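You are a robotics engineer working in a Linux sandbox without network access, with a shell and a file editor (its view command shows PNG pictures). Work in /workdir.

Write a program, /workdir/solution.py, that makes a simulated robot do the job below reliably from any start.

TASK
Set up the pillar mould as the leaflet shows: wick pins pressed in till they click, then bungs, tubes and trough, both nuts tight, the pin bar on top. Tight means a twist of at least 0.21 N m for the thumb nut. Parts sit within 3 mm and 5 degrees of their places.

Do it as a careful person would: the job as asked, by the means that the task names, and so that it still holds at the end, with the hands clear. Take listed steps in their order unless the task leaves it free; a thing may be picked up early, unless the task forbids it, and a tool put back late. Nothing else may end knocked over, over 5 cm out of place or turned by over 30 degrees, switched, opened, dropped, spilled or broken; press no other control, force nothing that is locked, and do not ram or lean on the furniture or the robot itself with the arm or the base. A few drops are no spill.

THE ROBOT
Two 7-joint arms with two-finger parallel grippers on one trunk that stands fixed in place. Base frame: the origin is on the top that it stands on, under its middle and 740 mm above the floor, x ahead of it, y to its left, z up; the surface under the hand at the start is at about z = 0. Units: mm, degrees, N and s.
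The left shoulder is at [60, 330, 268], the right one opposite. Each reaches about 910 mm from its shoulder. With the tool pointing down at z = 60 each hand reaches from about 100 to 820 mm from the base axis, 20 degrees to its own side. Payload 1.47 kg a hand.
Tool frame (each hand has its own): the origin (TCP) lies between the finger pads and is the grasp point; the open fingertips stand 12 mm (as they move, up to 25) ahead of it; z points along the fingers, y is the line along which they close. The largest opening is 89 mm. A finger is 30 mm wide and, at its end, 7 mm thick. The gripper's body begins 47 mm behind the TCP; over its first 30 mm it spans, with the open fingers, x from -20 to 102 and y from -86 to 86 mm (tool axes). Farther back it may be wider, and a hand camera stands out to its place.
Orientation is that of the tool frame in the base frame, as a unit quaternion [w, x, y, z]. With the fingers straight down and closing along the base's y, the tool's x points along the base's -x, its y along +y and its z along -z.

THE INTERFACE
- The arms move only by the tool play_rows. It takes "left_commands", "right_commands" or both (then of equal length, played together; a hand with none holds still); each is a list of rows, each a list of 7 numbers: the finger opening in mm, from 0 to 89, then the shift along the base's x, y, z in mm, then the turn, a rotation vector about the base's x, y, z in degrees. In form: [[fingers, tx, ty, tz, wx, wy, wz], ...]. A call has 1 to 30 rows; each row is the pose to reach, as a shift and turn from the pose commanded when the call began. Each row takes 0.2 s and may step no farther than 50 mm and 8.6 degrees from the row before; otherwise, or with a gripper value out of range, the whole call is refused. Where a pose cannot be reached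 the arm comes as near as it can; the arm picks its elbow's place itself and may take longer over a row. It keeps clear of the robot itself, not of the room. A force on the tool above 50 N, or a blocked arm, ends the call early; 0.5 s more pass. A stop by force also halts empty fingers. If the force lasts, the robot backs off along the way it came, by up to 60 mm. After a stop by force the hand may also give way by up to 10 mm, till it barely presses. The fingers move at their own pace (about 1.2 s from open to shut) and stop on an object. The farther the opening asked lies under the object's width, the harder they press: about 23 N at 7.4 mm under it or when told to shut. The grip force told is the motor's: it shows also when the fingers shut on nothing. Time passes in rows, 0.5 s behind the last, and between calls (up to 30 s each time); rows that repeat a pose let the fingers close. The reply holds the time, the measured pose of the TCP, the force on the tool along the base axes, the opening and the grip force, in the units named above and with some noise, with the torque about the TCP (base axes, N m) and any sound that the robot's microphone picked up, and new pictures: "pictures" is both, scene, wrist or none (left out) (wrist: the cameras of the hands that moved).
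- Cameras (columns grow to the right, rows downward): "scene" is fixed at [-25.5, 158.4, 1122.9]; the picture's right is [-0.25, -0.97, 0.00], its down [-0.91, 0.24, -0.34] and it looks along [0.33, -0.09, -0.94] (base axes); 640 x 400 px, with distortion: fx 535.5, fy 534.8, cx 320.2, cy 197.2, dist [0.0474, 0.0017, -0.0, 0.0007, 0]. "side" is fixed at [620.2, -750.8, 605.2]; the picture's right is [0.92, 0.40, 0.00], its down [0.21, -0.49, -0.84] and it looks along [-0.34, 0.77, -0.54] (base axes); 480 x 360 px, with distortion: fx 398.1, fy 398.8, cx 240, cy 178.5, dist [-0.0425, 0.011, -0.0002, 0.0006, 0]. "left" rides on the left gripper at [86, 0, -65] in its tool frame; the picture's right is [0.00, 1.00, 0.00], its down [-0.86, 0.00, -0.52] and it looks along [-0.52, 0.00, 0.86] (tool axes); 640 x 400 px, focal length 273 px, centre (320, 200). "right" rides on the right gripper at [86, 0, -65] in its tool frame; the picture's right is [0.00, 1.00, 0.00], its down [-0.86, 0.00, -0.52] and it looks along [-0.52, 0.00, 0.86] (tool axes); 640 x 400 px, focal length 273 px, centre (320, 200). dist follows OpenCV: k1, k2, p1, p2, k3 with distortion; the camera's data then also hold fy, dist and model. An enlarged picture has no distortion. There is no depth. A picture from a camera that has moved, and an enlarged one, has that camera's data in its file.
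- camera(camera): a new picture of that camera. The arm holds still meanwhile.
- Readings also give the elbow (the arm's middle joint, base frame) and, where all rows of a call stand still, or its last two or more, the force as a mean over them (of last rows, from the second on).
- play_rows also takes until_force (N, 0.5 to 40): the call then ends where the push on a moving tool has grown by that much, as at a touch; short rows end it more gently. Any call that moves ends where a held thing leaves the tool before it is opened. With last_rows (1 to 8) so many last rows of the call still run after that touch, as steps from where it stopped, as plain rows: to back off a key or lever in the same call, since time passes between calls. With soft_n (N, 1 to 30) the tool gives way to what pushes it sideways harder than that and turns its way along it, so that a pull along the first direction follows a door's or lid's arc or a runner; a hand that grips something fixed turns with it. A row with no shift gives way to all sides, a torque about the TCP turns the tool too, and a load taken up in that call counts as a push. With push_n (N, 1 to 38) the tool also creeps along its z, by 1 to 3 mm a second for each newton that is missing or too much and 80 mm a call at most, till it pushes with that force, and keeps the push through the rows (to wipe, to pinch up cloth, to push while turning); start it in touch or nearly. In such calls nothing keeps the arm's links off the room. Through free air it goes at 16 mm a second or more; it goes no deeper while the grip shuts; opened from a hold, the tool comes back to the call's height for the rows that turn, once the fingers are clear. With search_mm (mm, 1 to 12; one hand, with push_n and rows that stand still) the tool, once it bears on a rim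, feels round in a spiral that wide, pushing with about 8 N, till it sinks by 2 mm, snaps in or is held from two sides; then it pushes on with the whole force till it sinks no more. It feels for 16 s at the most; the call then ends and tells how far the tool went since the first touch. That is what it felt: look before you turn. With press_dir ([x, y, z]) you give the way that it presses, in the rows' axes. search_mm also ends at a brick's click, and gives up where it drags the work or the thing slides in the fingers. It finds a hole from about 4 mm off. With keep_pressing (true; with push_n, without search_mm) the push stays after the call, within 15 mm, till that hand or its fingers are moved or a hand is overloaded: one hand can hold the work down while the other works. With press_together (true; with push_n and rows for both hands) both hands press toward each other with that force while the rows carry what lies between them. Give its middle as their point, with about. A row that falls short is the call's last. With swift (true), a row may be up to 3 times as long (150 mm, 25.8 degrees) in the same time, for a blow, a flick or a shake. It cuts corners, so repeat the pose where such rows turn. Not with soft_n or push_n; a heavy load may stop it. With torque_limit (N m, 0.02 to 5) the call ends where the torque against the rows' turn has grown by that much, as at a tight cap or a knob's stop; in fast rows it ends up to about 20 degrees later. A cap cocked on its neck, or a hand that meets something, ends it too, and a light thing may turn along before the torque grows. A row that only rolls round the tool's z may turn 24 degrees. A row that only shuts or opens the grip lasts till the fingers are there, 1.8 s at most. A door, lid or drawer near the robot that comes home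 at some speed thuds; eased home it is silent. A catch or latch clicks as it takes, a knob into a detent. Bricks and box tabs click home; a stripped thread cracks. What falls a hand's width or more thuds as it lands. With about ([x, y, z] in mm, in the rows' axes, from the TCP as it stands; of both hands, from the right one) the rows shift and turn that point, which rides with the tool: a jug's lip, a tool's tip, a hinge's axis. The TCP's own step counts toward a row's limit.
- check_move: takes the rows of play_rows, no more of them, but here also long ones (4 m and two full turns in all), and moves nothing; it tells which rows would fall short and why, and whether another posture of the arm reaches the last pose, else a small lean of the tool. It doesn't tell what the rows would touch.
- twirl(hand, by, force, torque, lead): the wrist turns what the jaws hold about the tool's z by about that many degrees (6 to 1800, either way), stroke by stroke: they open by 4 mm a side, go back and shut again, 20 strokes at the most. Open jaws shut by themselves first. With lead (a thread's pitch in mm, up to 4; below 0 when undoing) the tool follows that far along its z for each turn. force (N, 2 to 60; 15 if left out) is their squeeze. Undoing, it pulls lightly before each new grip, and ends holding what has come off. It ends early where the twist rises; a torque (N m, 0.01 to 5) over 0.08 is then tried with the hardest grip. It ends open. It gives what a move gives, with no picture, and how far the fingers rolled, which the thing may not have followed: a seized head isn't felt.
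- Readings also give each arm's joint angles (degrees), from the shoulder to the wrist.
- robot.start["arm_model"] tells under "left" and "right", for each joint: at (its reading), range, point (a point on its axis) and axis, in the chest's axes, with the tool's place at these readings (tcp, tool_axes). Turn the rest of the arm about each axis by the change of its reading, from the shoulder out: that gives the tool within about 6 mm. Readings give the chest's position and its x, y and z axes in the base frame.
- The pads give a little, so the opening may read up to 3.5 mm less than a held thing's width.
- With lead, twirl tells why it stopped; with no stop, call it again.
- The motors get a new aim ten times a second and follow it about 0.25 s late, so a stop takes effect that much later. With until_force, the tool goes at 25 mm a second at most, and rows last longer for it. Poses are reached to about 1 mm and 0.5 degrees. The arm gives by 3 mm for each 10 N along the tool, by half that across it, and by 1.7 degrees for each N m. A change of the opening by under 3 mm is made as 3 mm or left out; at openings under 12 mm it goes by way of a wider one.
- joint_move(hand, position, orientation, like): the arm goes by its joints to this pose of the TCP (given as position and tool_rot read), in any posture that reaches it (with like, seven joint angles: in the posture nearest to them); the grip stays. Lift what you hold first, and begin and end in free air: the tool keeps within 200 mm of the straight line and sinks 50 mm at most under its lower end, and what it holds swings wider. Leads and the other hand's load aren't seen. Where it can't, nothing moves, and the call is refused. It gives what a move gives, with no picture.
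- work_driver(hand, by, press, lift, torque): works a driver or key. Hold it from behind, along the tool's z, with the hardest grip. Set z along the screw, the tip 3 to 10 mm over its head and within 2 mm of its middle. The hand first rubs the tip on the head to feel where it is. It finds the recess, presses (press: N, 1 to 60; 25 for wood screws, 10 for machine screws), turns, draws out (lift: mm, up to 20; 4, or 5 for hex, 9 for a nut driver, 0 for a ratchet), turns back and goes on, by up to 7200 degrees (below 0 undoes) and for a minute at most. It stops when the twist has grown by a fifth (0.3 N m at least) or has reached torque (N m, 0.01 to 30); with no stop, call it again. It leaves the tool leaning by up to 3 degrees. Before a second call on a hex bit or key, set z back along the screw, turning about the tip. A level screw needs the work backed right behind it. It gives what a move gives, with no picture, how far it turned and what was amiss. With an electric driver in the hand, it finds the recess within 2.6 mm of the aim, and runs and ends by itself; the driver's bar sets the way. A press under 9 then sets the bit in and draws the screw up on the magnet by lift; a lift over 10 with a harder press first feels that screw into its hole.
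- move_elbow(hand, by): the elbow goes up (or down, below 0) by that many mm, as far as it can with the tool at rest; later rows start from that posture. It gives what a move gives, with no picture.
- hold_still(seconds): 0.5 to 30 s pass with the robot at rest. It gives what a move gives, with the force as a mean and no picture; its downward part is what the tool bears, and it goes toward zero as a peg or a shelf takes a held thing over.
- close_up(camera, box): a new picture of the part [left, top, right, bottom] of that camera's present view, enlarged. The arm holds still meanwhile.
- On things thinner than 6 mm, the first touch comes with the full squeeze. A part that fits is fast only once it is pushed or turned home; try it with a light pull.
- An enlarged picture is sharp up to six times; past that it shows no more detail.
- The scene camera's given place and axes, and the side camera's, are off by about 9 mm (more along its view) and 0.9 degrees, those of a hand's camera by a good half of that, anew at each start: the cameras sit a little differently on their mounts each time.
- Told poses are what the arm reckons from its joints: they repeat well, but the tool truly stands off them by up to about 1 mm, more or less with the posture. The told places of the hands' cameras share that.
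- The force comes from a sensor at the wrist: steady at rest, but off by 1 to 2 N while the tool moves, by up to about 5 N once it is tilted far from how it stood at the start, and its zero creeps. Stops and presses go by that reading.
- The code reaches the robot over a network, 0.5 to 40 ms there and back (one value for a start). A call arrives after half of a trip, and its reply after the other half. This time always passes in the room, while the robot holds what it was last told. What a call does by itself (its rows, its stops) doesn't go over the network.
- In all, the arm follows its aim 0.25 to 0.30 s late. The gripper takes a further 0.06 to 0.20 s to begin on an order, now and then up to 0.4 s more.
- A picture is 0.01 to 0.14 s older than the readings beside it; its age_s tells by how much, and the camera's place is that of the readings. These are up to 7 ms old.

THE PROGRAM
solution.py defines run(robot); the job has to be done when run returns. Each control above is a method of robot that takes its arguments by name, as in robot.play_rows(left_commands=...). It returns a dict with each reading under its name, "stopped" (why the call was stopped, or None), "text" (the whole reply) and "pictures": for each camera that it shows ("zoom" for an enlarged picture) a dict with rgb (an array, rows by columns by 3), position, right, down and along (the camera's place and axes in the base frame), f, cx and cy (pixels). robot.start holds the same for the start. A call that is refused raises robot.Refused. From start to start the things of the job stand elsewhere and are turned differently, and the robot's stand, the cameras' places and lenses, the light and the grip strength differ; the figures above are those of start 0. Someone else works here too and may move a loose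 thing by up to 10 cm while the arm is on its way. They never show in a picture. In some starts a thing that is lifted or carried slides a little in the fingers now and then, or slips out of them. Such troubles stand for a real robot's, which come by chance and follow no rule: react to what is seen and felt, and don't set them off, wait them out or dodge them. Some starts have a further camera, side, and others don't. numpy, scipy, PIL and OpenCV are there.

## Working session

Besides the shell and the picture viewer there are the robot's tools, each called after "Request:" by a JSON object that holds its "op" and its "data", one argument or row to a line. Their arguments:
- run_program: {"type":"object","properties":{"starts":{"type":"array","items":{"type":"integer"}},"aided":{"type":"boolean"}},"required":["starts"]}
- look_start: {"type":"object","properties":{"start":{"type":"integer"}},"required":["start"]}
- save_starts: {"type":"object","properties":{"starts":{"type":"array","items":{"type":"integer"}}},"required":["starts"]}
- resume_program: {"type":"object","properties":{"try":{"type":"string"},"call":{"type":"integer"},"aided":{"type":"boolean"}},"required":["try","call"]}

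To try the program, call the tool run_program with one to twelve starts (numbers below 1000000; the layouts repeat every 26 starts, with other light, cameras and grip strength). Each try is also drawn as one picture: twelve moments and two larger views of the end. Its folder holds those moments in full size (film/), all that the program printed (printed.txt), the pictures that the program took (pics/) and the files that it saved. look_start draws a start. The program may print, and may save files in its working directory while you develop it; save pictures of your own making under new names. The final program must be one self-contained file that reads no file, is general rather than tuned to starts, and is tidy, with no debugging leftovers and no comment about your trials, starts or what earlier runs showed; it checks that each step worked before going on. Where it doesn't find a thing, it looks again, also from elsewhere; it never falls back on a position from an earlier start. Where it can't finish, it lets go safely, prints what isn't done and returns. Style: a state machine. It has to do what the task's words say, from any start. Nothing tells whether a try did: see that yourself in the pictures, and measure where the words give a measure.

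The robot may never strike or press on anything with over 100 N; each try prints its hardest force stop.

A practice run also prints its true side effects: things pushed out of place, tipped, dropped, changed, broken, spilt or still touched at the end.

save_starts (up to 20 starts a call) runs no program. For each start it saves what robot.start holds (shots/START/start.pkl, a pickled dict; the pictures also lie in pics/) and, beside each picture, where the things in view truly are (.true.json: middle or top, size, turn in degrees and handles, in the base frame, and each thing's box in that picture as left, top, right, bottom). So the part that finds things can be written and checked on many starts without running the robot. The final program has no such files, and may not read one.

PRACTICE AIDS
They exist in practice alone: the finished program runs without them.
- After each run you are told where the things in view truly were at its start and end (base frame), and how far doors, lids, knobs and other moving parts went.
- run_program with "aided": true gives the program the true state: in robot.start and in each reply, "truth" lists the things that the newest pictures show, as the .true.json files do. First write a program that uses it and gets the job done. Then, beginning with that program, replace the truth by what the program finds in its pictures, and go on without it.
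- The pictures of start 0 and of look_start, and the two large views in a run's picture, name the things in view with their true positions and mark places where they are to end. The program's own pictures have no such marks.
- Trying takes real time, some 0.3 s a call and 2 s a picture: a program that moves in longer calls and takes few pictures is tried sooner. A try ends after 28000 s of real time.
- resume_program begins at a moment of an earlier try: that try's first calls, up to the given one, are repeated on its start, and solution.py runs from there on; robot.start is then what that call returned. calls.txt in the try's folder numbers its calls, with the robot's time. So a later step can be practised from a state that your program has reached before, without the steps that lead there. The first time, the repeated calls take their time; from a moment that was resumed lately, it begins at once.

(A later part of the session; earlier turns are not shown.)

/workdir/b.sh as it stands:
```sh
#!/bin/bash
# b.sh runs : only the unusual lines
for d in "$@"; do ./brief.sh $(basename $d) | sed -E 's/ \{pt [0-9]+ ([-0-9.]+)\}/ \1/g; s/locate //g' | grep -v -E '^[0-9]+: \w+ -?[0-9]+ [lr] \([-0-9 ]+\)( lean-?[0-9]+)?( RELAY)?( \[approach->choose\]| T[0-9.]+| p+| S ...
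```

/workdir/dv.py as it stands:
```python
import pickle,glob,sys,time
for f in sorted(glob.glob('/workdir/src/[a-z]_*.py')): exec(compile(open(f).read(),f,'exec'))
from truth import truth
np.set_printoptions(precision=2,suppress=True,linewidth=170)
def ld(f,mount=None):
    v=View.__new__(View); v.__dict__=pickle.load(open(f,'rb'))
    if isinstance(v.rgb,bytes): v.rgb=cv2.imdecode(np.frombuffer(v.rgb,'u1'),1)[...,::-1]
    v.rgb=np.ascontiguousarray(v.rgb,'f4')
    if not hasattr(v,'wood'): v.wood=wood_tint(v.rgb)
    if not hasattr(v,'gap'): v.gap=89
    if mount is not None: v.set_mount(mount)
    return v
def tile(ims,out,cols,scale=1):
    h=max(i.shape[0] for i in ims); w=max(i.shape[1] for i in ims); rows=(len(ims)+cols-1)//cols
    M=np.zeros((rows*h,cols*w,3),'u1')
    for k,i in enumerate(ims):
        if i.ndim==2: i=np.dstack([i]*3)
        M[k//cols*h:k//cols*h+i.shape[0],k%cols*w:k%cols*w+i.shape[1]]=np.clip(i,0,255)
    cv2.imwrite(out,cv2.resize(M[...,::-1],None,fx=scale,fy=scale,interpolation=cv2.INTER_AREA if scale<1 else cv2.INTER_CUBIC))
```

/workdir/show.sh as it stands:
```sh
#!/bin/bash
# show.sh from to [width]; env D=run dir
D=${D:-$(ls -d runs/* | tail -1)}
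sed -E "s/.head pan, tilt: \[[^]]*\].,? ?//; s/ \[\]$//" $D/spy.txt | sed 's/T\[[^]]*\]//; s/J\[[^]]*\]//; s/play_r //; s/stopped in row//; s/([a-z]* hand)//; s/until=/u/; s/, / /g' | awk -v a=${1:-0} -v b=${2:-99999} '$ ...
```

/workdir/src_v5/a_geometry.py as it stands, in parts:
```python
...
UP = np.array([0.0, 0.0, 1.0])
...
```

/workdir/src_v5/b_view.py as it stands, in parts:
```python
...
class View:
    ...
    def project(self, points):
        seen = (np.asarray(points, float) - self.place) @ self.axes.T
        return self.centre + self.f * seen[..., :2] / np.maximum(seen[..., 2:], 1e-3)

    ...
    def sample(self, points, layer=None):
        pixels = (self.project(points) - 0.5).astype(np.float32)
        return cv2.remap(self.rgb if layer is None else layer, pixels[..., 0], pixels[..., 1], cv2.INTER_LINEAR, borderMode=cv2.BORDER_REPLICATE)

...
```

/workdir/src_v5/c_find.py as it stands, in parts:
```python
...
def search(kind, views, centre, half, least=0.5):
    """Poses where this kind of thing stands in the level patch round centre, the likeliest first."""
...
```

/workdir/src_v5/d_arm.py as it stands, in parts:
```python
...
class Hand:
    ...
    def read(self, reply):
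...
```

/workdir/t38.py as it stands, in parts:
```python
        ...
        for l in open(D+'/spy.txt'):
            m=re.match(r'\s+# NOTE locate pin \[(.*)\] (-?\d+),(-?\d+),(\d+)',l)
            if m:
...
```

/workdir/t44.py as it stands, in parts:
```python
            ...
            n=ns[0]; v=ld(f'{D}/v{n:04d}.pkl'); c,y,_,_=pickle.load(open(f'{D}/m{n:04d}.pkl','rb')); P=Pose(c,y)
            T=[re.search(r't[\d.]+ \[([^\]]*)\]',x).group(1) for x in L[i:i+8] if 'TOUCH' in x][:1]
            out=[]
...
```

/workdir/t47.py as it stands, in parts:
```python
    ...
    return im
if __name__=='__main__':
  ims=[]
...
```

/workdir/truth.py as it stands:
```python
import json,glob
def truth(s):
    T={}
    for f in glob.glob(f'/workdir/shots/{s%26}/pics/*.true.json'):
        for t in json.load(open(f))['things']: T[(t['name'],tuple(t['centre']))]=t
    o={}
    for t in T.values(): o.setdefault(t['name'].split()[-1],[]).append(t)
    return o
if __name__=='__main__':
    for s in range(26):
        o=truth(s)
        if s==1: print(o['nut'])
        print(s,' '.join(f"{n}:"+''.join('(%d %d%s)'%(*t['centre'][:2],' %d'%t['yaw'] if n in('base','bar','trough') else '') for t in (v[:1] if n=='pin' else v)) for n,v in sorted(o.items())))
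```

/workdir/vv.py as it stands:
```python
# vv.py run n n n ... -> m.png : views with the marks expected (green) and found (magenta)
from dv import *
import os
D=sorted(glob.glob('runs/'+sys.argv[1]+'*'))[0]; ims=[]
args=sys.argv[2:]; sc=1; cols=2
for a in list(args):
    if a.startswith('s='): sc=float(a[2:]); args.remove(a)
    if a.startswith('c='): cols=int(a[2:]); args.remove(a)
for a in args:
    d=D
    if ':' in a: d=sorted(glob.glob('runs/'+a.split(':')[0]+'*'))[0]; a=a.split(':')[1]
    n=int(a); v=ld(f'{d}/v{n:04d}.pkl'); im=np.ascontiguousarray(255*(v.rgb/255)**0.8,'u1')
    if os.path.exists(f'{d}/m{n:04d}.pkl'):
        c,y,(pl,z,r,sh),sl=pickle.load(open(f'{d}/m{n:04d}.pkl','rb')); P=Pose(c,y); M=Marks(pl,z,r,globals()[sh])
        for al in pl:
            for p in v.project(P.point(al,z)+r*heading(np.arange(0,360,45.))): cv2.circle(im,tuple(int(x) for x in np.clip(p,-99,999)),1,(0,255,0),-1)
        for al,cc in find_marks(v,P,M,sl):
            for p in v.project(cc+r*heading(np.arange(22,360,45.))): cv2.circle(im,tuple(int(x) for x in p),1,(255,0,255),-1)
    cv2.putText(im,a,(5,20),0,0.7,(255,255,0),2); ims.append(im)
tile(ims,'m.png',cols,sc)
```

```bash
cd /workdir; for d in runs/054*; do echo $d $(grep -o "heard: [^']*" $d/spy.txt | grep -o -E "snap|pop" | sort | uniq -c | tr '\n' ' '); done; W=420 ./b.sh runs/054_start10[4569] runs/054_start113 runs/054_start122
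```

```text
runs/054_start104 1 pop 6 snap
runs/054_start105 5 snap
runs/054_start106 1 pop 6 snap
runs/054_start108 5 snap
runs/054_start109 5 snap
runs/054_start110 4 snap
runs/054_start113 5 snap
runs/054_start115 5 snap
runs/054_start117 1 pop 6 snap
runs/054_start119 5 snap
runs/054_start122 1 pop 6 snap
runs/054_start124 5 snap
== 054_start104
203: bung -100 l (341 361) THUD@226 {bung [243, 246, 249] 334,-16,33/0}
609: nut 160 r (50 -240) lean30 RELAY chk-short@615 SHORT@620 T39.8
671: bar 0 l (465 125) T152.4 POP@692 SNAP@693 END real 2916
== 054_start105
112: pin -50 l (142 146) lean-30 T140.8 T139.4 {out 127.5} T140.7 ppp SNAP@143
146: pin 50 l (152 227) lean-30 BLOCKED@161 T116.7 pppp SNAP@175
204: bung -100 r (344 148) THUD@229 nomark@231 {bung [245, 248, 251] 340,-227,33/0}
330: bung 100 r (155 -76) THUD@355 nomark@357 {bung [371, 374, 377] 336,-76,22/0 333,-26,33/0}
377: tube 100 r (408 -354) LEFT@390 {tube [405, 408, 411] 406,-357,45/0}
465: tube 0 r (342 -572) nomark@483 {slid} T111.3
602: tube -100 r (142 -82) T133.8 T108.4 {tube [645, 648, 651] 340,-176,61/0 340,-226,61/0} no-tube@655 no-bung@655 no-tube@687 no-bung@687 END real 3911
== 054_start106
327: bung 100 l (96 476) lean-30 RELAY REFUSED@344 T36.3
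649: bar 0 l (471 184) T151.6 END real 2851
== 054_start109
62: pin -100 l (242 405) T123.1 T123.4 T115.0 {out 103.0} T122.4 ppp SNAP@98
128: pin -50 l (245 484) T122.0 T123.0 T113.9 {out 101.9} T121.6 T122.8 T122.2 T123.9 T123.2 T122.0 T114.0 {out 102.0} T120.6 ppp SNAP@184
187: pin 50 l (247 524) T123.0 T123.8 T114.4 {out 102.4} T115.7 ppp SNAP@218
221: pin 0 l (250 564) T122.5 T123.6 T114.1 {out 102.1} T120.6 ppp SNAP@252
255: bung -100 l (356 436) {slid} T38.5
283: bung -100 l (353 435) OVERLOAD@292 THUD@304
307: bung -50 l (389 506) THUD@330 nomark@332 {bung [346, 349, 352] 347,136,32/0 349,84,22/0}
438: bung 100 l (174 560) {slid} T39.6
467: bung 100 l (173 554) THUD@489 {bung [505, 508, 511] 344,286,32/0 346,235,22/0}
511: tube 100 l (369 -58) nomark@519 {tube [534, 537, 540] 368,-58,45/0}
713: nut -160 l (234 -87) nomark@732 no-base@735 T160.9 p w151 w150 w150 w153!
817: bar 0 l (453 149) T152.5 END real 3213
== 054_start113
64: pin -100 l (271 389) T122.2 T123.1 T114.1 {out 102.1} T115.1 ppp SNAP@99
129: pin -50 l (285 469) T122.8 T123.2 T114.9 {out 102.9} T123.3 T116.2 ppp SNAP@166
329: bung 50 l (328 312) nomark@336 {bung [351, 355, 359] 234,311,10/0}
610: trough 0 l (120 -87) {slid} T26.4
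641: trough 0 l (122 -87) {slid} T26.5
667: trough 0 l (122 -86) {slid} T27.3
693: trough 0 l (122 -87) {slid} T25.6
719: trough 0 l (121 -88) {slid} T26.9
745: trough 0 l (121 -88) {slid} T25.4
771: trough 0 l (120 -88) LEFT@783 no-trough@793 no-trough@804 {trough [804, 808, 811] 78,-91,8/0}
811: trough 0 r (78 -91) {trough [838, 842, 845] 147,-79,8/0 171,-73,114/0}
946: bar 0 l (507 366) T151.7 END real 3338
== 054_start122
146: pin -50 l (262 514) T122.1 T123.8 T113.9 {out 101.9} T121.4 ppp SNAP@176
179: pin 50 l (265 554) T122.0 T124.0 T114.0 {out 102.0} T120.3 ppp SNAP@210
238: bung -100 l (454 541) THUD@261 {bung [277, 280, 283] 327,117,33/0}
469: tube 0 r (318 -248) {slid} T92.0
615: tube -100 l (167 -101) POP@635 T108.5 SNAP@636 {tube [653, 656, 659] 327,117,61/0 329,167,61/0}
697: nut -160 l (244 -14) nomark@718 no-base@721 T155.4 w157 w154 w152 w153!
767: bar 0 l (432 200) T151.9 END real 3066
```

```bash
cd /workdir; W=520 ./b.sh runs/054_start108 runs/054_start115
```

```text
== 054_start108
84: pin 100 l (202 236) lean-30 BLOCKED@101 nomark@107 nomark@108 nomark@108 T125.8 T115.7 pppppppppppp
128: pin 100 l (206 241) lean-30 {reseat 100.0 hunt} {pin [152, 155, 158] 333,-27,14/90} 0.0 0.0 0.0 0.0 0.0 0.0
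170: pin 100 l (301 -86) RELAY T36.6 {pin [205, 208, 211] 224,-85,19/90 203,-90,14/89} 0.9 -1.0 1.0 0.0 1.0 0.0
223: pin 100 l (292 -88) RELAY {pin [261, 264, 267] 225,-125,18/90 203,-92,15/90} 0.0 1.0 0.0 -0.1 -1.0 0.0
279: pin 100 l (157 -123) lean25 nomark@295 no-base@296 nomark@296 T137.9 T139.6 T130.4 {out 120.0} T131.9 ppp SNAP@311
314: pin 100 l (184 208) lean-30 LEFT@326
328: pin 100 l (180 207) lean-30 BLOCKED@344 nomark@350 nomark@351 nomark@351 T116.4 ppp SNAP@358
361: pin -50 r (136 138) lean-30 T150.5 T142.3 {out 130.3} T151.1 T149.8 {out 137.8} T159.4 T159.4 T159.4 T159.5 T159.0 T149.0 pppppppppppp
423: pin -50 r (137 137) lean-30 {reseat -50.0 hunt} {pin [444, 447, 450] 376,-154,21/86} 0.0 1.0 0.0 0.0 0.0 0.6
462: pin -50 r (311 -137) RELAY {pin [499, 502, 506] 122,110,33/90} -1.0 0.8 -0.9 1.0 -1.0 0.6
520: pin -50 r (64 146) lean-45 nomark@539 nomark@540 nomark@540 T125.2 ppp SNAP@545
548: pin 50 l (158 171) lean-30 REFUSED@565 T116.4 ppp SNAP@577
580: bung -100 r (452 42) THUD, THUD@596 LEFT@596 {bung [613, 616, 619] 381,137,10/0 456,102,10/0 428,88,10/176}
619: bung -100 l (428 88) lean35 RELAY T39.7 {bung [650, 653, 656] 431,221,11/176}
656: bung -100 l (430 220) lean35 RELAY REFUSED@667 THUD, THUD@672 LEFT@672 {bung [720, 723, 728] NONE} {bung [] NONE} {bung [] NONE} {bung [796, 799, 803] NONE} {bung [807, 810, 813] NONE} {bung [816, 819, 822] NONE}
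822: bung -100 r (455 102) THUD@845 nomark@847 {bung [861, 864, 867] 337,-194,34/0}
921: bung 50 l (190 334) lean-30 RELAY nomark@934 T35.7
953: bung 50 l (318 333) THUD@976 {bung [1054, 1057, 1060] NONE} {bung [1087, 1091, 1094] NONE} {bung [1121, 1125, 1131] NONE} {bung [1134, 1137, 1140] NONE} {bung [1143, 1146, 1150] NONE} {bung [1156, 1160, 1164] NONE} {bung [] NONE} {bung [] NONE} {bung [1168, 1172, 1176] NONE} {bung [1180, 1183, 1186] NONE} {bung [1189, 1194, 1197] NONE} {bung [1273, 1276, 1279] NONE} {bung [1305, 1309, 1312] NONE} {bung [1339, 1343, 1349] NONE} {bung [1352, 1355, 1358] NONE} {bung [1361, 1364, 1368] NONE} {bung [1374, 1378, 138
== 054_start115
117: pin 100 l (288 312) T150.7 T149.2 {out 137.2} T150.5 ppp SNAP@146
149: pin -50 l (286 351) THUD@164 LEFT@164
167: pin -50 l (286 350) {reseat -50.0 hunt} {pin [186, 189, 192] 396,33,17/87} 0.6 0.0 0.2 0.0 0.8 0.0
204: pin -50 l (335 4) RELAY T41.1 T54.8 {pin [238, 241, 244] 287,335,32/90} -1.0 1.0 -1.0 1.0 -0.9 0.6
256: pin -50 l (228 366) lean45 T144.9 T145.5 T144.1 {out 133.3} T154.2 T152.3 T152.0 T152.3 T152.2 T152.6 T143.9 {out 133.2} T152.7 T154.0 T145.2 ppp SNAP@313
316: pin -50 l (284 390) T122.4 T123.6 T114.0 {out 102.0} T115.2 ppp SNAP@350
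353: pin 50 l (282 430) T122.8 T123.7 T114.6 {out 102.6} T115.8 ppp SNAP@387
390: bung -100 l (398 280) {slid} THUD@409 LEFT@409 nomark@412 {bung [431, 434, 437] 396,46,14/112}
437: bung -100 l (403 39) RELAY T41.5 {bung [468, 471, 474] 210,51,14/102}
474: bung -100 r (201 55) RELAY T25.6 {bung [512, 515, 519] 211,126,14/111}
519: bung -100 l (208 117) lean-45 RELAY REFUSED@533 THUD@534 LEFT@534 {bung [540, 543, 546] NONE} {bung [600, 605, 610] 152,339,15/103}
610: bung -100 l (143 339) lean38 SHORT@615
615: bung -100 l (143 339) lean38 chk-short@621
735: bung 50 l (12 241) lean40 RELAY chk-short@741 chk-short@742 chk-short@743 [grasp->choose]
743: bung 50 l (12 241) lean40 RELAY chk-short@747 chk-short@748 chk-short@749 [grasp->choose]
749: bung 50 l (12 241) lean38 chk-short@755 END real 2328
```

```bash
cd /workdir; W=400 ./b.sh runs/054_start110 runs/054_start117
```

```text
== 054_start110
64: bar -100 l (420 143) RELAY LEFT@80 no-bar@86 no-bar@95 {bar [95, 98, 101] 485,141,8/0}
127: pin 100 l (306 509) T121.7 T122.8 T113.8 {out 101.8} T121.9 T122.1 T121.7 T123.4 T122.1 T123.1 T113.9 {out 101.9} T122.6 T122.9 T123.9 T123.9 T122.3 T123.7 T113.7 {out 101.7} T123.7 T122.0 T113.8 pppppppppppp
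222: pin 100 l (306 509) {reseat 100.0 hunt} {pin [242, 245, 248] 341,254,19/84 206,245,16/91 208,229,19/96} 0.0 0.0 0.0 0.0 0.0 0.0
260: pin 100 l (354 189) T36.5 T36.8 {pin [282, 285, 288] 351,256,17/82 206,220,15/89 205,244,15/91} 0.0 0.0 0.0 0.0 0.0 0.0
300: pin 100 l (377 194) T36.8 T37.2 {pin [322, 325, 329] 206,133,15/90} {pin [333, 336, 339] 342,249,13/90 207,245,17/91 208,229,18/96} 0.0 0.0 0.0 0.0 0.0 0.0
351: pin 100 l (361 185) lean-8 RELAY T39.2 {pin [385, 388, 391] 230,129,19/90 206,133,15/91} 0.0 0.7 0.0 0.7 0.0 0.7
403: pin 100 r (288 164) RELAY {pin [441, 444, 447] 229,129,19/89 206,133,16/90} 0.0 -0.9 0.0 -1.0 0.0 0.0
537: pin 50 l (268 622) T121.8 T122.9 T114.0 {out 102.0} T121.8 T122.1 T121.6 T122.8 T122.3 T122.4 T113.9 {out 101.9} T122.0 T123.4 T123.7 T123.3 T122.7 T123.6 T113.6 {out 101.6} T123.6 T122.7 T122.9 T122.5 T121.4 T113.7 pppppppppppp
643: pin 50 l (268 622) {reseat 50.0 hunt} {pin [664, 668, 672] 232,200,66/87 206,133,16/89 231,132,67/86} {pin [694, 697, 700] 340,207,20/84 206,245,16/91 208,195,17/95} 0.0 0.0 0.0 0.0 0.0 0.0
715: pin 50 l (213 128) RELAY {pin [] NONE} {pin [814, 817, 820] 506,255,29/76} {pin [823, 828, 831] NONE} {pin [843, 846, 849] 205,247,15/92} {pin [852, 856, 861] NONE} {pin [869, 874, 878] NONE} {pin [881, 884, 887] NONE} {pin [946, 949, 953] 206,133,15/90} {pin [988, 991, 994] 340,206,20/85 206,171,15/88 205,192,15/92} {pin [1020, 1024, 1028] 206,248,15/91} {pin [1041, 1044, 1047] 340,205,20/84
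1062: pin 50 l (213 113) lean8 RELAY {pin [1102, 1106, 1110] 232,173,70/89 231,208,67/93 341,205,20/84} {pin [1114, 1117, 1121] 208,132,11/94} {pin [1135, 1139, 1143] 232,202,69/90 341,205,20/83 232,167,65/90} {pin [1147, 1150, 1153] 209,247,19/96 340,207,19/84 207,208,16/90} 0.0 0.0 0.0 0.0 0.0 0.0
1168: pin 50 l (215 181) lean8 RELAY {pin [1198, 1201, 1204] 340,206,20/85 207,247,15/93 207,182,15/89} 0.0 0.0 0.0 0.0 0.0 0.0
1219: pin 50 l (215 155) lean8 RELAY {pin [1249, 1252, 1255] 340,206,21/84 207,241,15/90 208,189,16/88} 0.0 0.0 0.0 0.0 0.0 0.0
1270: pin 50 l (216 139) lean8 RELAY {pin [1348, 1351, 1355] NONE} {pin [1381, 1384, 1387] 340,206,20/84 208,165,15/90 210,181,18/93} 0.0 0.0 0.0 0.0 0.0 0.0
1402: pin 50 l (214 113) lean-8 RELAY {pin [1442, 1446, 1450] 234,205,68/93 236,134,66/89 234,167,68/86} {pin [1454, 1457, 1460] 510,88,29/90} {pin [1473, 1477, 1481] 341,205,21/84 233,170,66/90 232,210,67/94} {pin [1485, 1488, 1491] 340,207,20/83 208,244,16/91 208,207,17/92} {pin [] NONE} {pin [1520, 1523, 1527] NONE} {pin [1551, 1554, 1557] 506,255,28/75} {pin [1578, 1581, 1584] 206,248,13/88} {
== 054_start117
87: pin -100 l (255 379) T122.2 T122.9 T114.1 {out 102.1} T122.6 T122.2 T122.1 T122.9 T122.6 T123.9 T113.9 {out 101.9} T123.8 T115.0 ppp SNAP@146
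149: pin 100 l (241 417) THUD@164 LEFT@164
167: pin 100 l (242 415) {reseat 100.0 hunt} {pin [187, 190, 193] 287,164,14/91 196,151,17/90} 0.0 0.0 0.0 0.0 0.0 -0.1
205: pin 100 l (250 108) RELAY T37.2 {pin [237, 240, 243] 219,115,19/90 227,44,73/90 194,153,15/92} 0.0 -1.0 0.0 0.0 0.0 0.0
255: pin 100 r (152 114) RELAY {pin [289, 292, 295] 220,115,19/90 195,147,16/88} 0.0 0.4 0.0 0.0 0.0 -0.5
307: pin 100 r (288 116) RELAY {pin [339, 342, 345] 219,115,19/90 194,150,15/90} 0.0 0.3 0.0 0.0 0.0 -0.2
357: pin 100 l (286 116) RELAY {pin [387, 390, 393] 219,114,19/90 194,150,15/89 196,42,18/91} 0.0 -0.1 0.0 -0.1 0.0 -0.4
405: pin 100 l (287 115) RELAY {pin [434, 437, 440] 220,113,19/90 227,43,72/90 195,38,15/90} 0.0 0.2 0.0 0.0 0.0 0.0
452: pin 100 r (287 114) lean8 RELAY {pin [487, 490, 493] 219,114,19/90 226,44,72/90 194,150,15/89} 0.0 0.2 0.0 0.0 0.0 -0.0
505: pin 100 l (286 116) lean8 RELAY {pin [537, 540, 543] 219,114,19/90 196,41,17/91 194,150,15/89} 0.0 0.5 0.0 0.1 0.0 0.3
555: pin 100 l (287 115) lean35 REFUSED@568 THUD, THUD@571 LEFT@571 {pin [586, 589, 592] 412,182,10/96} 0.0 0.0 0.0 0.0 0.0 0.0
604: pin 100 r (345 187) RELAY T25.4 LEFT@617 {pin [634, 637, 640] 410,183,10/96} 1.0 0.0 0.0 0.0 0.0 0.0
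652: pin 100 l (343 188) RELAY T37.5 {pin [684, 687, 690] 219,114,19/90 194,154,15/91} 0.0 0.0 0.0 0.1 0.0 0.0
702: pin 100 r (287 115) lean8 RELAY {pin [734, 737, 740] 220,113,19/90 194,150,15/89 196,38,17/89} 0.0 0.2 0.0 0.1 0.0 -0.2
752: pin 100 l (288 115) lean8 RELAY LEFT@761 {pin [777, 781, 784] 220,118,19/90 194,150,16/89} 0.0 0.4 0.0 0.1 0.0 0.0
798: pin 100 r (288 120) lean-8 RELAY {pin [831, 834, 837] 220,115,19/90 194,149,15/90} 0.0 0.3 0.0 0.8 0.0 0.1
849: pin 100 l (287 115) lean-45 nomark@865 nomark@866 nomark@866 T136.9 ppp SNAP@872
875: pin 100 l (228 453) T122.3 T122.6 T114.1 {out 102.1} T115.3 ppp SNAP@907
910: pin -50 l (214 490) T122.3 T123.3 T114.2 {out 102.2} T115.4 ppp SNAP@945
948: pin 50 l (200 527) T123.1 T123.7 T114.1 {out 102.1} T115.2 ppp SNAP@982
985: bung -100 l (470 262) POP@1008 {bung [1026, 1029, 1032] 328,-2,32/0}
1032: bung -100 l (471 265) {reseat -100.0 press} ppppp SNAP@1043
1207: tube 50 l (472 68) {slid} T91.9
1468: nut 160 l (304 -254) T154.6 w157 w154 w151 w154! END real 4935
```

```bash
cd /workdir; W=330 ./b.sh runs/054_start119 runs/054_start124
```

```text
== 054_start119
58: pin -100 r (146 28) T147.1 T145.8 {out 133.8} T154.2 T145.8 {out 133.8} T155.6 T147.1 ppp SNAP@96
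154: pin 50 l (123 142) lean-30 REFUSED@171 T116.4 ppp SNAP@184
187: pin 0 l (115 183) lean30 T139.9 T138.4 {out 126.5} T147.7 T138.6 {out 126.7} T139.7 ppp SNAP@224
337: bung 100 l (236 358) lean-15 RELAY LEFT@360 {bung [378, 381, 385] 316,332,10/0}
385: bung 100 l (316 332) {slid} T36.0
497: tube 0 r (364 -414) LEFT@511 {tube [526, 529, 532] 352,-445,16/90}
532: tube 0 r (363 -401) lean35 RELAY T65.4 {tube [563, 566, 569] 362,-448,45/0}
569: tube 0 r (362 -448) nomark@587 {slid} T99.1
596: tube 0 r (362 -449) nomark@612 {slid} T96.9
671: tube -100 r (196 -371) lean-15 RELAY LEFT@685 {tube [706, 710, 714] 198,-371,45/0}
746: tube -100 r (306 -369) LEFT@757 {tube [773, 776, 779] 306,-369,45/0 329,-370,73/0}
884: nut -160 r (442 -410) {slid} T38.8
944: nut 160 r (301 -502) THUD@959 LEFT@959 {nut [965, 968, 971] NONE} {nut [1014, 1017, 1020] 324,-502,13/179}
1020: nut 160 r (324 -502) lean35 RELAY T27.6 {nut [1051, 1054, 1057] 319,-503,13/67}
1057: nut 160 r (310 -510) lean25 RELAY SHORT@1071 THUD@1072 {nut [1087, 1090, 1093] 324,-447,13/179}
1093: nut 160 r (324 -447) lean35 RELAY chk-short@1097
1097: nut 160 r (324 -447) lean35 RELAY T27.6 {nut [1128, 1131, 1134] 318,-451,12/68}
1134: nut 160 r (310 -459) lean25 RELAY T28.6 {nut [1165, 1168, 1171] 324,-446,12/0}
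1171: nut 160 r (324 -446) nomark@1190 no-base@1193 T155.1 w156 w153 w152 w153!
1208: bar 0 r (411 -149) lean20 T43.7 p no-bar@1221 no-bar@1230 {bar [1230, 1233, 1236] 438,-149,8/0}
1236: bar 0 r (438 -149) T151.2 END real 4219
== 054_start124
61: pin -100 l (327 239) T122.0 T122.2 T113.3 {out 101.3} T114.6 ppp SNAP@95
98: bar 100 r (429 -28) RELAY LEFT@114 no-bar@120 no-bar@129 {bar [129, 132, 135] 409,-28,8/0}
135: pin 100 l (315 277) T121.8 T121.7 T113.2 {out 101.2} T121.6 T122.8 T120.3 ppp SNAP@176
207: pin 50 l (288 352) T121.5 T121.3 T113.3 {out 101.3} T123.1 T123.2 T123.2 T121.8 T122.0 T123.0 T113.2 {out 101.2} T123.0 T114.6 ppp SNAP@266
298: bung -100 l (449 178) {bung [325, 328, 331] 473,236,10/0}
492: bar 100 r (409 -28) RELAY nomark@502 no-bar@507 no-bar@516 {bar [516, 519, 522] 409,-28,8/0}
530: bar 100 r (408 -29) RELAY nomark@538 no-bar@543 no-bar@552 {bar [552, 555, 558] 408,-26,8/0}
558: bar 100 l (408 -26) RELAY nomark@568 no-bar@574 no-bar@583 {bar [583, 586, 589] 408,-26,8/0}
589: bar 100 l (408 -26) RELAY nomark@599 no-bar@605 no-bar@614 {bar [614, 617, 620] 408,-26,8/0}
620: bar 100 r (408 -26) lean-15 RELAY nomark@628 no-bar@633 no-bar@642 {bar [642, 645, 648] 408,-26,8/0}
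648: bar 100 r (408 -26) lean-15 RELAY nomark@656 no-bar@661 no-bar@670 {bar [670, 673, 676] 408,-26,8/0}
676: bar 100 l (408 -26) lean-15 RELAY nomark@686 no-bar@692 no-bar@701 {bar [701, 704, 707] 408,-26,8/0}
707: bar 100 l (408 -26) lean-15 RELAY nomark@717 no-bar@723 no-bar@732 {bar [732, 735, 738] 408,-26,8/0}
738: bar 100 r (408 -26) lean15 RELAY nomark@746 no-bar@751 no-bar@760 {bar [760, 763, 766] 408,-26,8/0}
766: bar 100 r (408 -26) lean15 RELAY nomark@774 no-bar@778 no-bar@787 {bar [787, 790, 793] 408,-26,8/0}
805: bar 100 l (407 -30) lean15 RELAY T45.6 no-bar@825 no-bar@834 {bar [834, 837, 840] 408,-26,8/0}
840: bar 100 l (408 -26) lean15 RELAY nomark@850 no-bar@856 no-bar@865 {bar [865, 868, 871] 408,-26,8/0}
930: tube 50 l (134 -59) LEFT@942 {tube [963, 967, 970] 107,-149,49/0 72,-79,18/89}
970: tube 50 l (28 -90) lean-45 RELAY T71.1 {tube [1005, 1008, 1011] 442,246,45/0}
1037: tube 0 r (102 -151) lean-15 RELAY nomark@1052 T92.5
1072: tube 0 l (132 -84) LEFT@1084 {tube [1105, 1109, 1113] 129,-217,45/0 153,-195,16/91 146,-221,67/0}
1113: tube 0 r (111 -178) lean35 RELAY REFUSED@1127 T83.3 {tube [1155, 1159, 1162] 133,-83,45/0}
1302: trough 0 l (228 23) LEFT@1318 {trough [1335, 1338, 1341] 227,25,8/0 272,10,114/0}
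1429: nut 160 r (283 -446) nomark@1451 no-base@1454 T159.2 w156 w154 w150 w154! END real 4536
```

```bash
cd /workdir; D=runs/054_start110 ./show.sh 101 166 130; grep -h "mount" runs/054_start1{09,10,17,22,24,04,06}/spy.txt
```

```text
   # search bar 95 (484.7 141.5 0 90.0)
   # search bar 95 NONE
   # NOTE locate bar [95 98 101] 485,141,8/0
   # > hunt -> choose
   # PLAN pin -100.0 left (315.1 471.7 6 107.5) lean 0.0 yaw 258 119 room 14.0 spot None real 236 Plan end 0
   # > choose -> approach
102 joint_ l t163.8 [314.9 471.9 284.8] F[-0.1 -0.5 -0.3]  g70.4 
103 hold_s r secon=0.5 t164.8 [190.2 -687.4 380.1] F[0.1 0.1 0.0]  g88.8 
104 l t166.5 [315.3 471.8 284.8] F[-0.4 -0.3 0.1]  g24.0 
   # search block 105 (292.0 549.0 0 107.5)
   # > approach -> grasp
107 l u4.0 t171.8 [315.6 471.9 179.4] F[-0.6 -0.2 0.4]  g24.0 
   # marks 108 r2.7 -80:3.4,-0.9 -40:2.7,-0.7
109 l u4.0 t172.6 [317.8 471.6 180.1] F[-0.6 -0.5 0.3]  g24.0 
110 l u3 t178.0 [317.7 471.5 108.0] F[-0.5 -0.3 0.2]  g24.0 
111 l t179.5 [317.7 471.5 107.9] F[-0.4 -0.3 0.3]  g4.0 
   # > grasp -> lift
112 l t181.7 [317.9 471.5 180.5] F[-0.7 -0.2 -0.1]  g4.0 
113 l t182.8 [318.2 470.6 284.8] F[-0.5 -0.4 0.1]  g4.0 
   # hold [ -0.6  -0.  101.9] 210.00
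   # > lift -> carry
114 joint_ l t185.0 [333.3 100.6 285.3] F[-0.5 -0.2 -0.1]  g4.0 
115 hold_s r secon=0.5 t186.0 [190.1 -687.4 380.1] F[0.1 0.2 0.1]  g88.8 
116 l u4.0 t190.3 [332.9 100.9 190.4] F[-0.2 -0.5 0.3]  g4.0 
   # marks 117 r5.3 -100:0.1,-0.2 -50:-0.1,-0.1
   # > carry -> feed
118 l t191.2 [332.9 101.2 190.3] F[-0.6 0.2 0.4]  g4.0 
119 l u4.0 t194.4 [332.8 100.8 130.0] F[-0.5 -0.5 0.0]  g4.0 
120 l t195.1 [333.2 99.7 130.0] F[-0.6 -0.2 0.3]  g4.0 
121 l u3 t197.6 [332.9 100.1 115.2] F[-0.6 -0.3 0.6]  g4.0  [' 9 : TOUCH']
   # > feed -> press
122 l push_=7 press=[0 0 -1] t198.9 [333.9 99.4 115.3] F[-1.7 -1.0 6.0]  g4.0 
123 l push_=12 press=[0 0 -1] t200.3 [333.9 99.0 115.2] F[-1.6 -0.1 11.1]  g4.0 
124 l push_=15 press=[0 0 -1] t201.6 [333.5 99.0 113.8] F[-2.6 -1.5 14.8]  g4.0  ['heard: snap']
   # > press -> let_go
125 l t203.4 [333.4 99.0 113.8] F[-0.4 0.1 0.0]  g24.0 
126 l t205.6 [331.3 102.5 182.6] F[-0.7 -0.3 -0.1]  g24.0 
127 l t206.7 [330.9 101.9 284.4] F[-0.8 -0.5 0.1]  g24.0 
   # > let_go -> choose
   # PLAN pin 100.0 left (306.1 509.1 6 107.5) lean 0.0 yaw 258 119 room 14.0 spot None real 296 Plan end 0
   # > choose -> approach
128 joint_ l t209.2 [306.0 508.7 284.0] F[-0.6 -0.3 0.0]  g24.0 
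129 hold_s r secon=0.5 t210.2 [190.2 -687.4 380.1] F[0.2 0.1 0.0]  g88.8 
130 l t211.2 [306.0 508.9 284.0] F[-0.6 -0.1 0.0]  g24.0 
   # search block 131 (292.0 548.2 0 107.5)
   # > approach -> grasp
133 l u4.0 t216.4 [306.2 509.2 179.5] F[-0.5 -0.2 0.4]  g24.0 
   # marks 134 r2.7 -80:0.2,-0.6 -40:-0.4,-0.3 0:-0.8,-0.1
135 l u4.0 t217.2 [306.3 509.2 179.8] F[-0.7 0.0 0.2]  g24.0 
136 l u3 t222.6 [305.5 508.5 108.3] F[-0.8 0.0 0.1]  g24.0 
137 l t224.1 [305.6 508.5 108.2] F[-0.8 0.1 -0.1]  g4.0 
   # > grasp -> lift
138 l t226.3 [305.9 508.4 179.6] F[-0.7 0.0 -0.5]  g4.0 
139 l t227.4 [305.7 508.8 284.7] F[-0.8 0.1 -0.5]  g4.0 
   # hold [  0.5   0.  102.2] 210.54
   # > lift -> carry
140 joint_ l t230.1 [334.1 300.9 284.6] F[-0.4 0.2 -0.1]  g4.0 
141 hold_s r secon=0.5 t231.1 [190.2 -687.4 380.1] F[-0.1 0.1 0.1]  g88.8 
142 l u4.0 t235.4 [334.6 301.0 189.4] F[-0.8 -0.1 0.4]  g4.0 
   # marks 143 r5.3 50:-0.1,-0.2 100:-0.4,-0.1
   # > carry -> feed
144 l t236.3 [334.6 301.0 189.7] F[-0.6 -0.1 0.2]  g4.0 
145 l u4.0 t239.2 [333.8 300.9 130.1] F[-0.8 -0.1 0.3]  g4.0 
146 l u3 t241.2 [333.6 301.0 121.7] F[-0.3 0.2 0.1]  g4.0  [' 7 : TOUCH']
147 l t241.9 [333.4 300.8 129.9] F[-0.9 0.0 -0.1]  g4.0 
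148 l t242.7 [334.7 299.3 130.1] F[-0.4 -0.2 -0.3]  g4.0 
149 l u3 t244.3 [335.0 299.8 122.8] F[-1.0 0.3 0.3]  g4.0  [' 6 : TOUCH']
150 l t245.1 [334.9 299.8 130.5] F[-0.9 0.1 0.0]  g4.0 
151 l u4.0 t246.6 [314.4 300.0 138.2] F[-0.4 0.1 -0.1]  g4.0 
152 l u3 t249.6 [315.2 299.8 113.8] F[-0.2 0.1 0.5]  g4.0  [' 12 : TOUCH']
153 l t250.4 [314.5 299.6 129.9] F[-0.3 0.5 -0.2]  g4.0 
   # NOTE out 101.8
154 l t251.1 [333.0 302.6 129.7] F[-0.5 0.0 -0.1]  g4.0 
155 l u3 t252.9 [333.5 302.1 121.9] F[-0.7 0.0 0.0]  g4.0  [' 6 : TOUCH']
156 l t253.6 [333.0 302.2 130.1] F[-0.8 0.1 -0.1]  g4.0 
157 l t254.4 [335.7 302.1 130.2] F[-0.5 -0.1 0.2]  g4.0 
158 l u3 t256.1 [335.4 301.8 122.1] F[-0.6 0.0 0.0]  g4.0  [' 6 : TOUCH']
159 l t256.8 [335.6 301.7 130.6] F[-0.7 0.0 0.1]  g4.0 
160 l t257.6 [332.4 300.4 130.3] F[-0.7 0.1 0.0]  g4.0 
161 l u3 t259.3 [333.2 300.0 121.7] F[-0.8 0.1 0.2]  g4.0  [' 6 : TOUCH']
162 l t260.1 [332.7 300.0 130.1] F[-0.6 -0.2 0.0]  g4.0 
163 l t260.9 [336.4 300.4 130.0] F[-0.3 -0.1 0.0]  g4.0 
164 l u3 t262.4 [336.4 300.5 123.4] F[-1.0 0.4 0.3]  g4.0  [' 5 : TOUCH']
165 l t263.2 [335.8 300.3 130.1] F[-0.7 0.0 -0.1]  g4.0 
166 l t263.9 [333.4 298.2 129.9] F[-0.4 -0.1 -0.1]  g4.0 
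   # mount [ 4.1 -4.6 -9.7 -0.8  1.1  0.6] (347.2 183.9 0 91.5) 788.0
   # mount [-3.2  1.1 -0.5 -0.5 -0.1  0.2] (347.5 184.4 0 92.0) 824.0
   # mount [ 4.3 -4.2  0.3 -0.5  0.1 -0. ] (333.5 200.6 0 89.7) 808.0
   # mount [-1.5 -0.   4.1  0.1  0.5  0. ] (333.5 200.8 0 89.5) 824.0
   # mount [ 2.3 -2.2 -1.6  0.6 -0.1  0.4] (324.7 96.0 0 90.9) 712.0
   # mount [ 5.7 -1.9 -7.7 -0.1 -0.  -0.1] (324.2 96.3 0 90.6) 724.0
   # mount [ 0.5  2.5  1.9  0.1 -0.3 -0. ] (332.6 216.9 0 87.6) 820.0
   # mount [10.4 -2.   2.3  0.  -0.2 -0.3] (333.0 216.9 0 87.7) 824.0
   # mount [-3.5  4.   3.3  0.  -0.2  0. ] (334.0 1.6 0 85.9) 622.0
   # mount [-3.7  4.1 -0.2 -0.1  0.8  0. ] (334.0 1.8 0 85.9) 626.0
   # mount [-3.2 -1.8 -2.3 -0.3 -0.2  0.4] (338.9 82.1 0 86.1) 662.0
   # mount [-2.1 -0.6 -1.7 -0.9  0.2  0.2] (339.6 82.5 0 86.1) 674.0
   # mount [-0.8 -2.   7.9 -0.3  0.1  0. ] (361.8 229.3 0 92.8) 822.0
   # mount [0.5 2.9 4.9 0.3 0.  0. ] (362.7 229.5 0 92.9) 826.0
```

```bash
cd /workdir; cat > t50.py <<'F'
from dv import *
import re
def cases(pat):
    for D in sorted(glob.glob('runs/'+pat)):
        L=open(D+'/spy.txt').read().split('\n'); cur=None
        for l in L:
            if '# PLAN' in l:
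                if cur and cur.get('n'): yield cur
                cur=dict(D=D,T=[],plain='Plan end' in l,lean=float(l.split()[10]),snap=False) if l.split()[2]=='pin' else None
            elif cur is None: continue
            elif '# hold' in l: cur['hold']=np.array([float(x) for x in re.search(r'\[(.*)\]',l).group(1).split()])
            elif '# marks' in l and 'r5.3' in l and 'hold' in cur and 'n' not in cur: cur['n']=int(l.split()[2])
            elif 'TOUCH' in l and cur.get('n'): cur['T'].append([float(x) for x in re.search(r't[\d.]+ \[([^\]]*)\]',l).group(1).split(',')])
            elif 'snap' in l and cur.get('n'): cur['snap']=True
            elif 'NOTE out' in l: cur['T'].pop(); cur['out']=float(l.split()[-1])
if __name__=='__main__':
    ims=[]
    for c in cases('054_start1[12][0794]'):
        v=ld(f"{c['D']}/v{c['n']:04d}.pkl"); foot=v.tcp+v.tool@c['hold']
        px=v.project(foot); print(c['D'][-3:],c['n'],c['lean'],c['hold'],px,len(c['T']),c['snap'],c.get('out'))
        side=v.tool[:,1]; al,ac=np.meshgrid(np.arange(30,-15,-0.15),np.arange(-10,10,0.15),indexing='ij')
        im=np.clip(255*(v.sample(foot+al[...,None]*UP+ac[...,None]*side)/255)**0.7,0,255).astype('u1').copy()
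        for y in (-2,2): cv2.circle(im,(int((y+10)/.15),200),2,(255,0,255),-1)
        cv2.putText(im,f"{c['D'][-3:]} {len(c['T'])}",(2,14),0,0.5,(255,255,0),1); ims.append(im)
    tile(ims,'m.png',11)
F
timeout 200 python3 t50.py
```

```text
110 117 0.0 [ -0.6  -0.  101.9] [326.8  294.47] 1 True None
110 143 0.0 [  0.5   0.  102.2] [324.23 292.91] 17 False 101.7
110 502 0.0 [ -0.    0.  101.9] [321.53 295.15] 1 True None
110 527 0.0 [  0.1   0.  102.4] [324.2 291.2] 1 True None
110 553 0.0 [  0.2   0.  101.8] [324.24 294.65] 20 False 101.6
117 105 0.0 [  0.5   0.  102.2] [319.82 293.45] 10 True 101.9
117 893 0.0 [  0.3   0.  102.4] [325.11 293.78] 3 True 102.1
117 928 0.0 [ -0.5  -0.  102.1] [322.47 294.33] 3 True 102.2
117 966 0.0 [ -0.5   0.  102.1] [325.07 291.63] 3 True 102.1
119 76 0.0 [  0.3   0.  101.8] [322.62 290.8 ] 4 True 133.8
119 117 0.0 [  0.2  -0.  102.2] [325.22 287.76] 1 True None
119 144 -15.0 [-24.8  -0.   99.4] [319.07 261.89] 1 True None
119 177 -30.0 [-48.4   0.   91.5] [317.88 238.12] 1 True None
119 205 30.0 [47.8  0.  92.1] [319.97 195.95] 3 True 126.7
124 79 0.0 [ -0.2   0.  101.7] [319.93 292.18] 3 True 101.3
124 154 0.0 [  0.1  -0.  101.8] [317.22 290.93] 5 True 101.2
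124 197 0.0 [  0.5  -0.  101.7] [317.2  294.98] 1 True None
124 225 0.0 [  0.1  -0.  101.6] [319.91 293.89] 10 True 101.2
124 287 0.0 [  0.4   0.  102.2] [314.54 291.74] 1 True None
```

View /workdir/m.png

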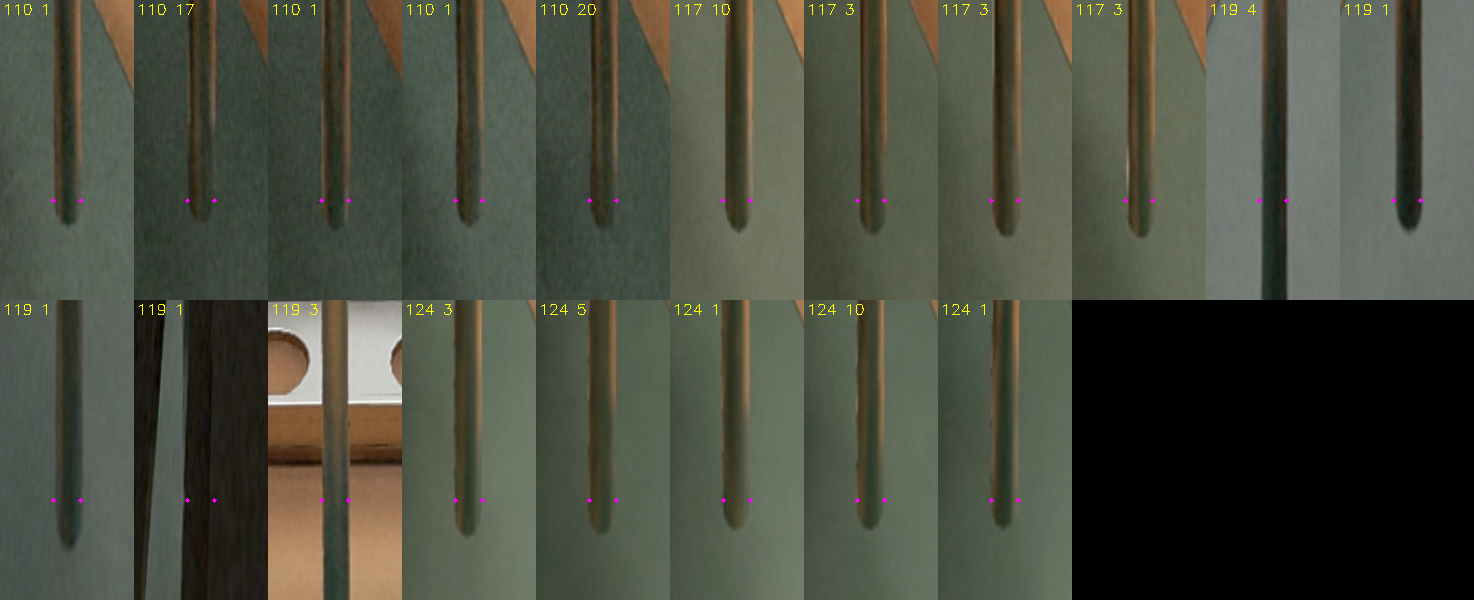

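```bash
cd /workdir; python3 vv.py 054_start117 243 246 247 250 251 254 255 054_start124:502 054_start124:516 054_start124:519 054_start124:522 054_start110:101 c=4 s=0.6; D=runs/054_start124 ./show.sh 98 116 150;  D=runs/054_start110 ./show.sh 72 82 150
```

```text
98 l t157.6 [325.2 -94.7 284.9] F[-0.3 0.0 -0.4]  g24.2 
   # > let_go -> choose
   # PLAN bar 100.0 right (429.0 -28.0 0 85.0) lean 0.0 yaw 265 266 room 14.0 spot (437.4 -31.0 0 85.9) real 256 Plan end 0
   # > choose -> approach
99 joint_ l t160.6 [371.2 548.3 380.2] F[-0.2 -0.1 -0.3]  g24.2 
100 hold_s r secon=0.5 t161.6 [190.2 -687.5 380.4] F[-0.1 0.2 0.2]  g88.9 
101 joint_ r t164.4 [428.5 -27.7 285.1] F[0.1 -0.2 0.5]  g88.9 
102 hold_s r secon=0.5 t165.4 [428.7 -28.6 285.1] F[0.2 -0.1 0.5]  g88.9 
103 r t167.4 [428.7 -28.6 285.0] F[0.2 -0.2 0.4]  g26.9 
   # search bar 104 (430.0 -30.0 0 85.0)
   # > approach -> grasp
106 r u4.0 t174.2 [429.1 -28.6 137.6] F[0.0 -0.1 0.2]  g26.9 
107 r u4.0 t178.0 [429.7 -28.0 60.0] F[0.1 -0.3 0.3]  g26.9 
   # marks 108 r3.4 -100:1.0,0.1 -50:0.6,0.1 0:0.1,0.2 50:-0.3,0.2
109 r u4.0 t178.8 [429.7 -28.1 60.0] F[0.1 -0.2 0.2]  g26.9 
110 r u3 t181.3 [428.9 -27.9 29.4] F[0.2 0.0 0.4]  g26.9 
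111 r t182.9 [428.8 -27.9 29.4] F[0.2 0.2 0.2]  g17.9 
   # > grasp -> lift
   # marks 112 r3.4 -50:0.5,0.1 0:0.5,-0.0 50:0.5,-0.2
113 r t184.0 [428.8 -28.5 60.3] F[0.1 -0.4 -0.2]  g18.3 
114 r t184.8 [429.7 -27.8 96.9] F[-0.1 0.0 0.1]  g3.9  [' 2 : the held thing left the tool; the commanded pose is now the measured one']
115 r t186.2 [429.6 -27.9 96.8] F[-0.2 0.1 0.0]  g27.3 
116 r t187.9 [429.6 -27.8 285.2] F[-0.3 -0.2 0.6]  g27.3 
   # > recover -> hunt
72 l u4.0 t118.6 [420.1 143.8 138.1] F[-0.2 -0.2 0.3]  g26.8 
73 l u4.0 t122.3 [420.0 143.6 59.6] F[-0.1 -0.2 0.4]  g26.8 
   # marks 74 r3.4 -50:0.9,-0.8 0:0.6,-0.7 50:0.2,-0.5 100:-0.2,-0.1
75 l u4.0 t123.2 [421.1 142.9 59.8] F[-0.3 -0.3 0.5]  g26.8 
76 l u3 t125.7 [421.0 142.4 29.8] F[-0.1 -0.4 0.5]  g26.8 
77 l t127.3 [421.0 142.4 29.9] F[-0.3 -0.1 1.0]  g18.0 
   # > grasp -> lift
   # marks 78 r3.4 -50:0.1,-0.6 0:0.1,-0.5 50:-0.0,-0.0
79 l t128.5 [420.2 142.7 60.2] F[0.0 -0.1 -0.4]  g18.0 
80 l t129.9 [421.7 142.1 201.2] F[-0.1 -0.6 0.5]  g4.0  [' 4 : the held thing left the tool; the commanded pose is now the measured one']
81 l t131.4 [421.6 142.1 201.1] F[0.1 -0.2 0.2]  g26.8 
82 l t132.6 [421.1 142.4 285.0] F[-0.3 -0.4 -0.1]  g26.8 
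   # > recover -> hunt
```

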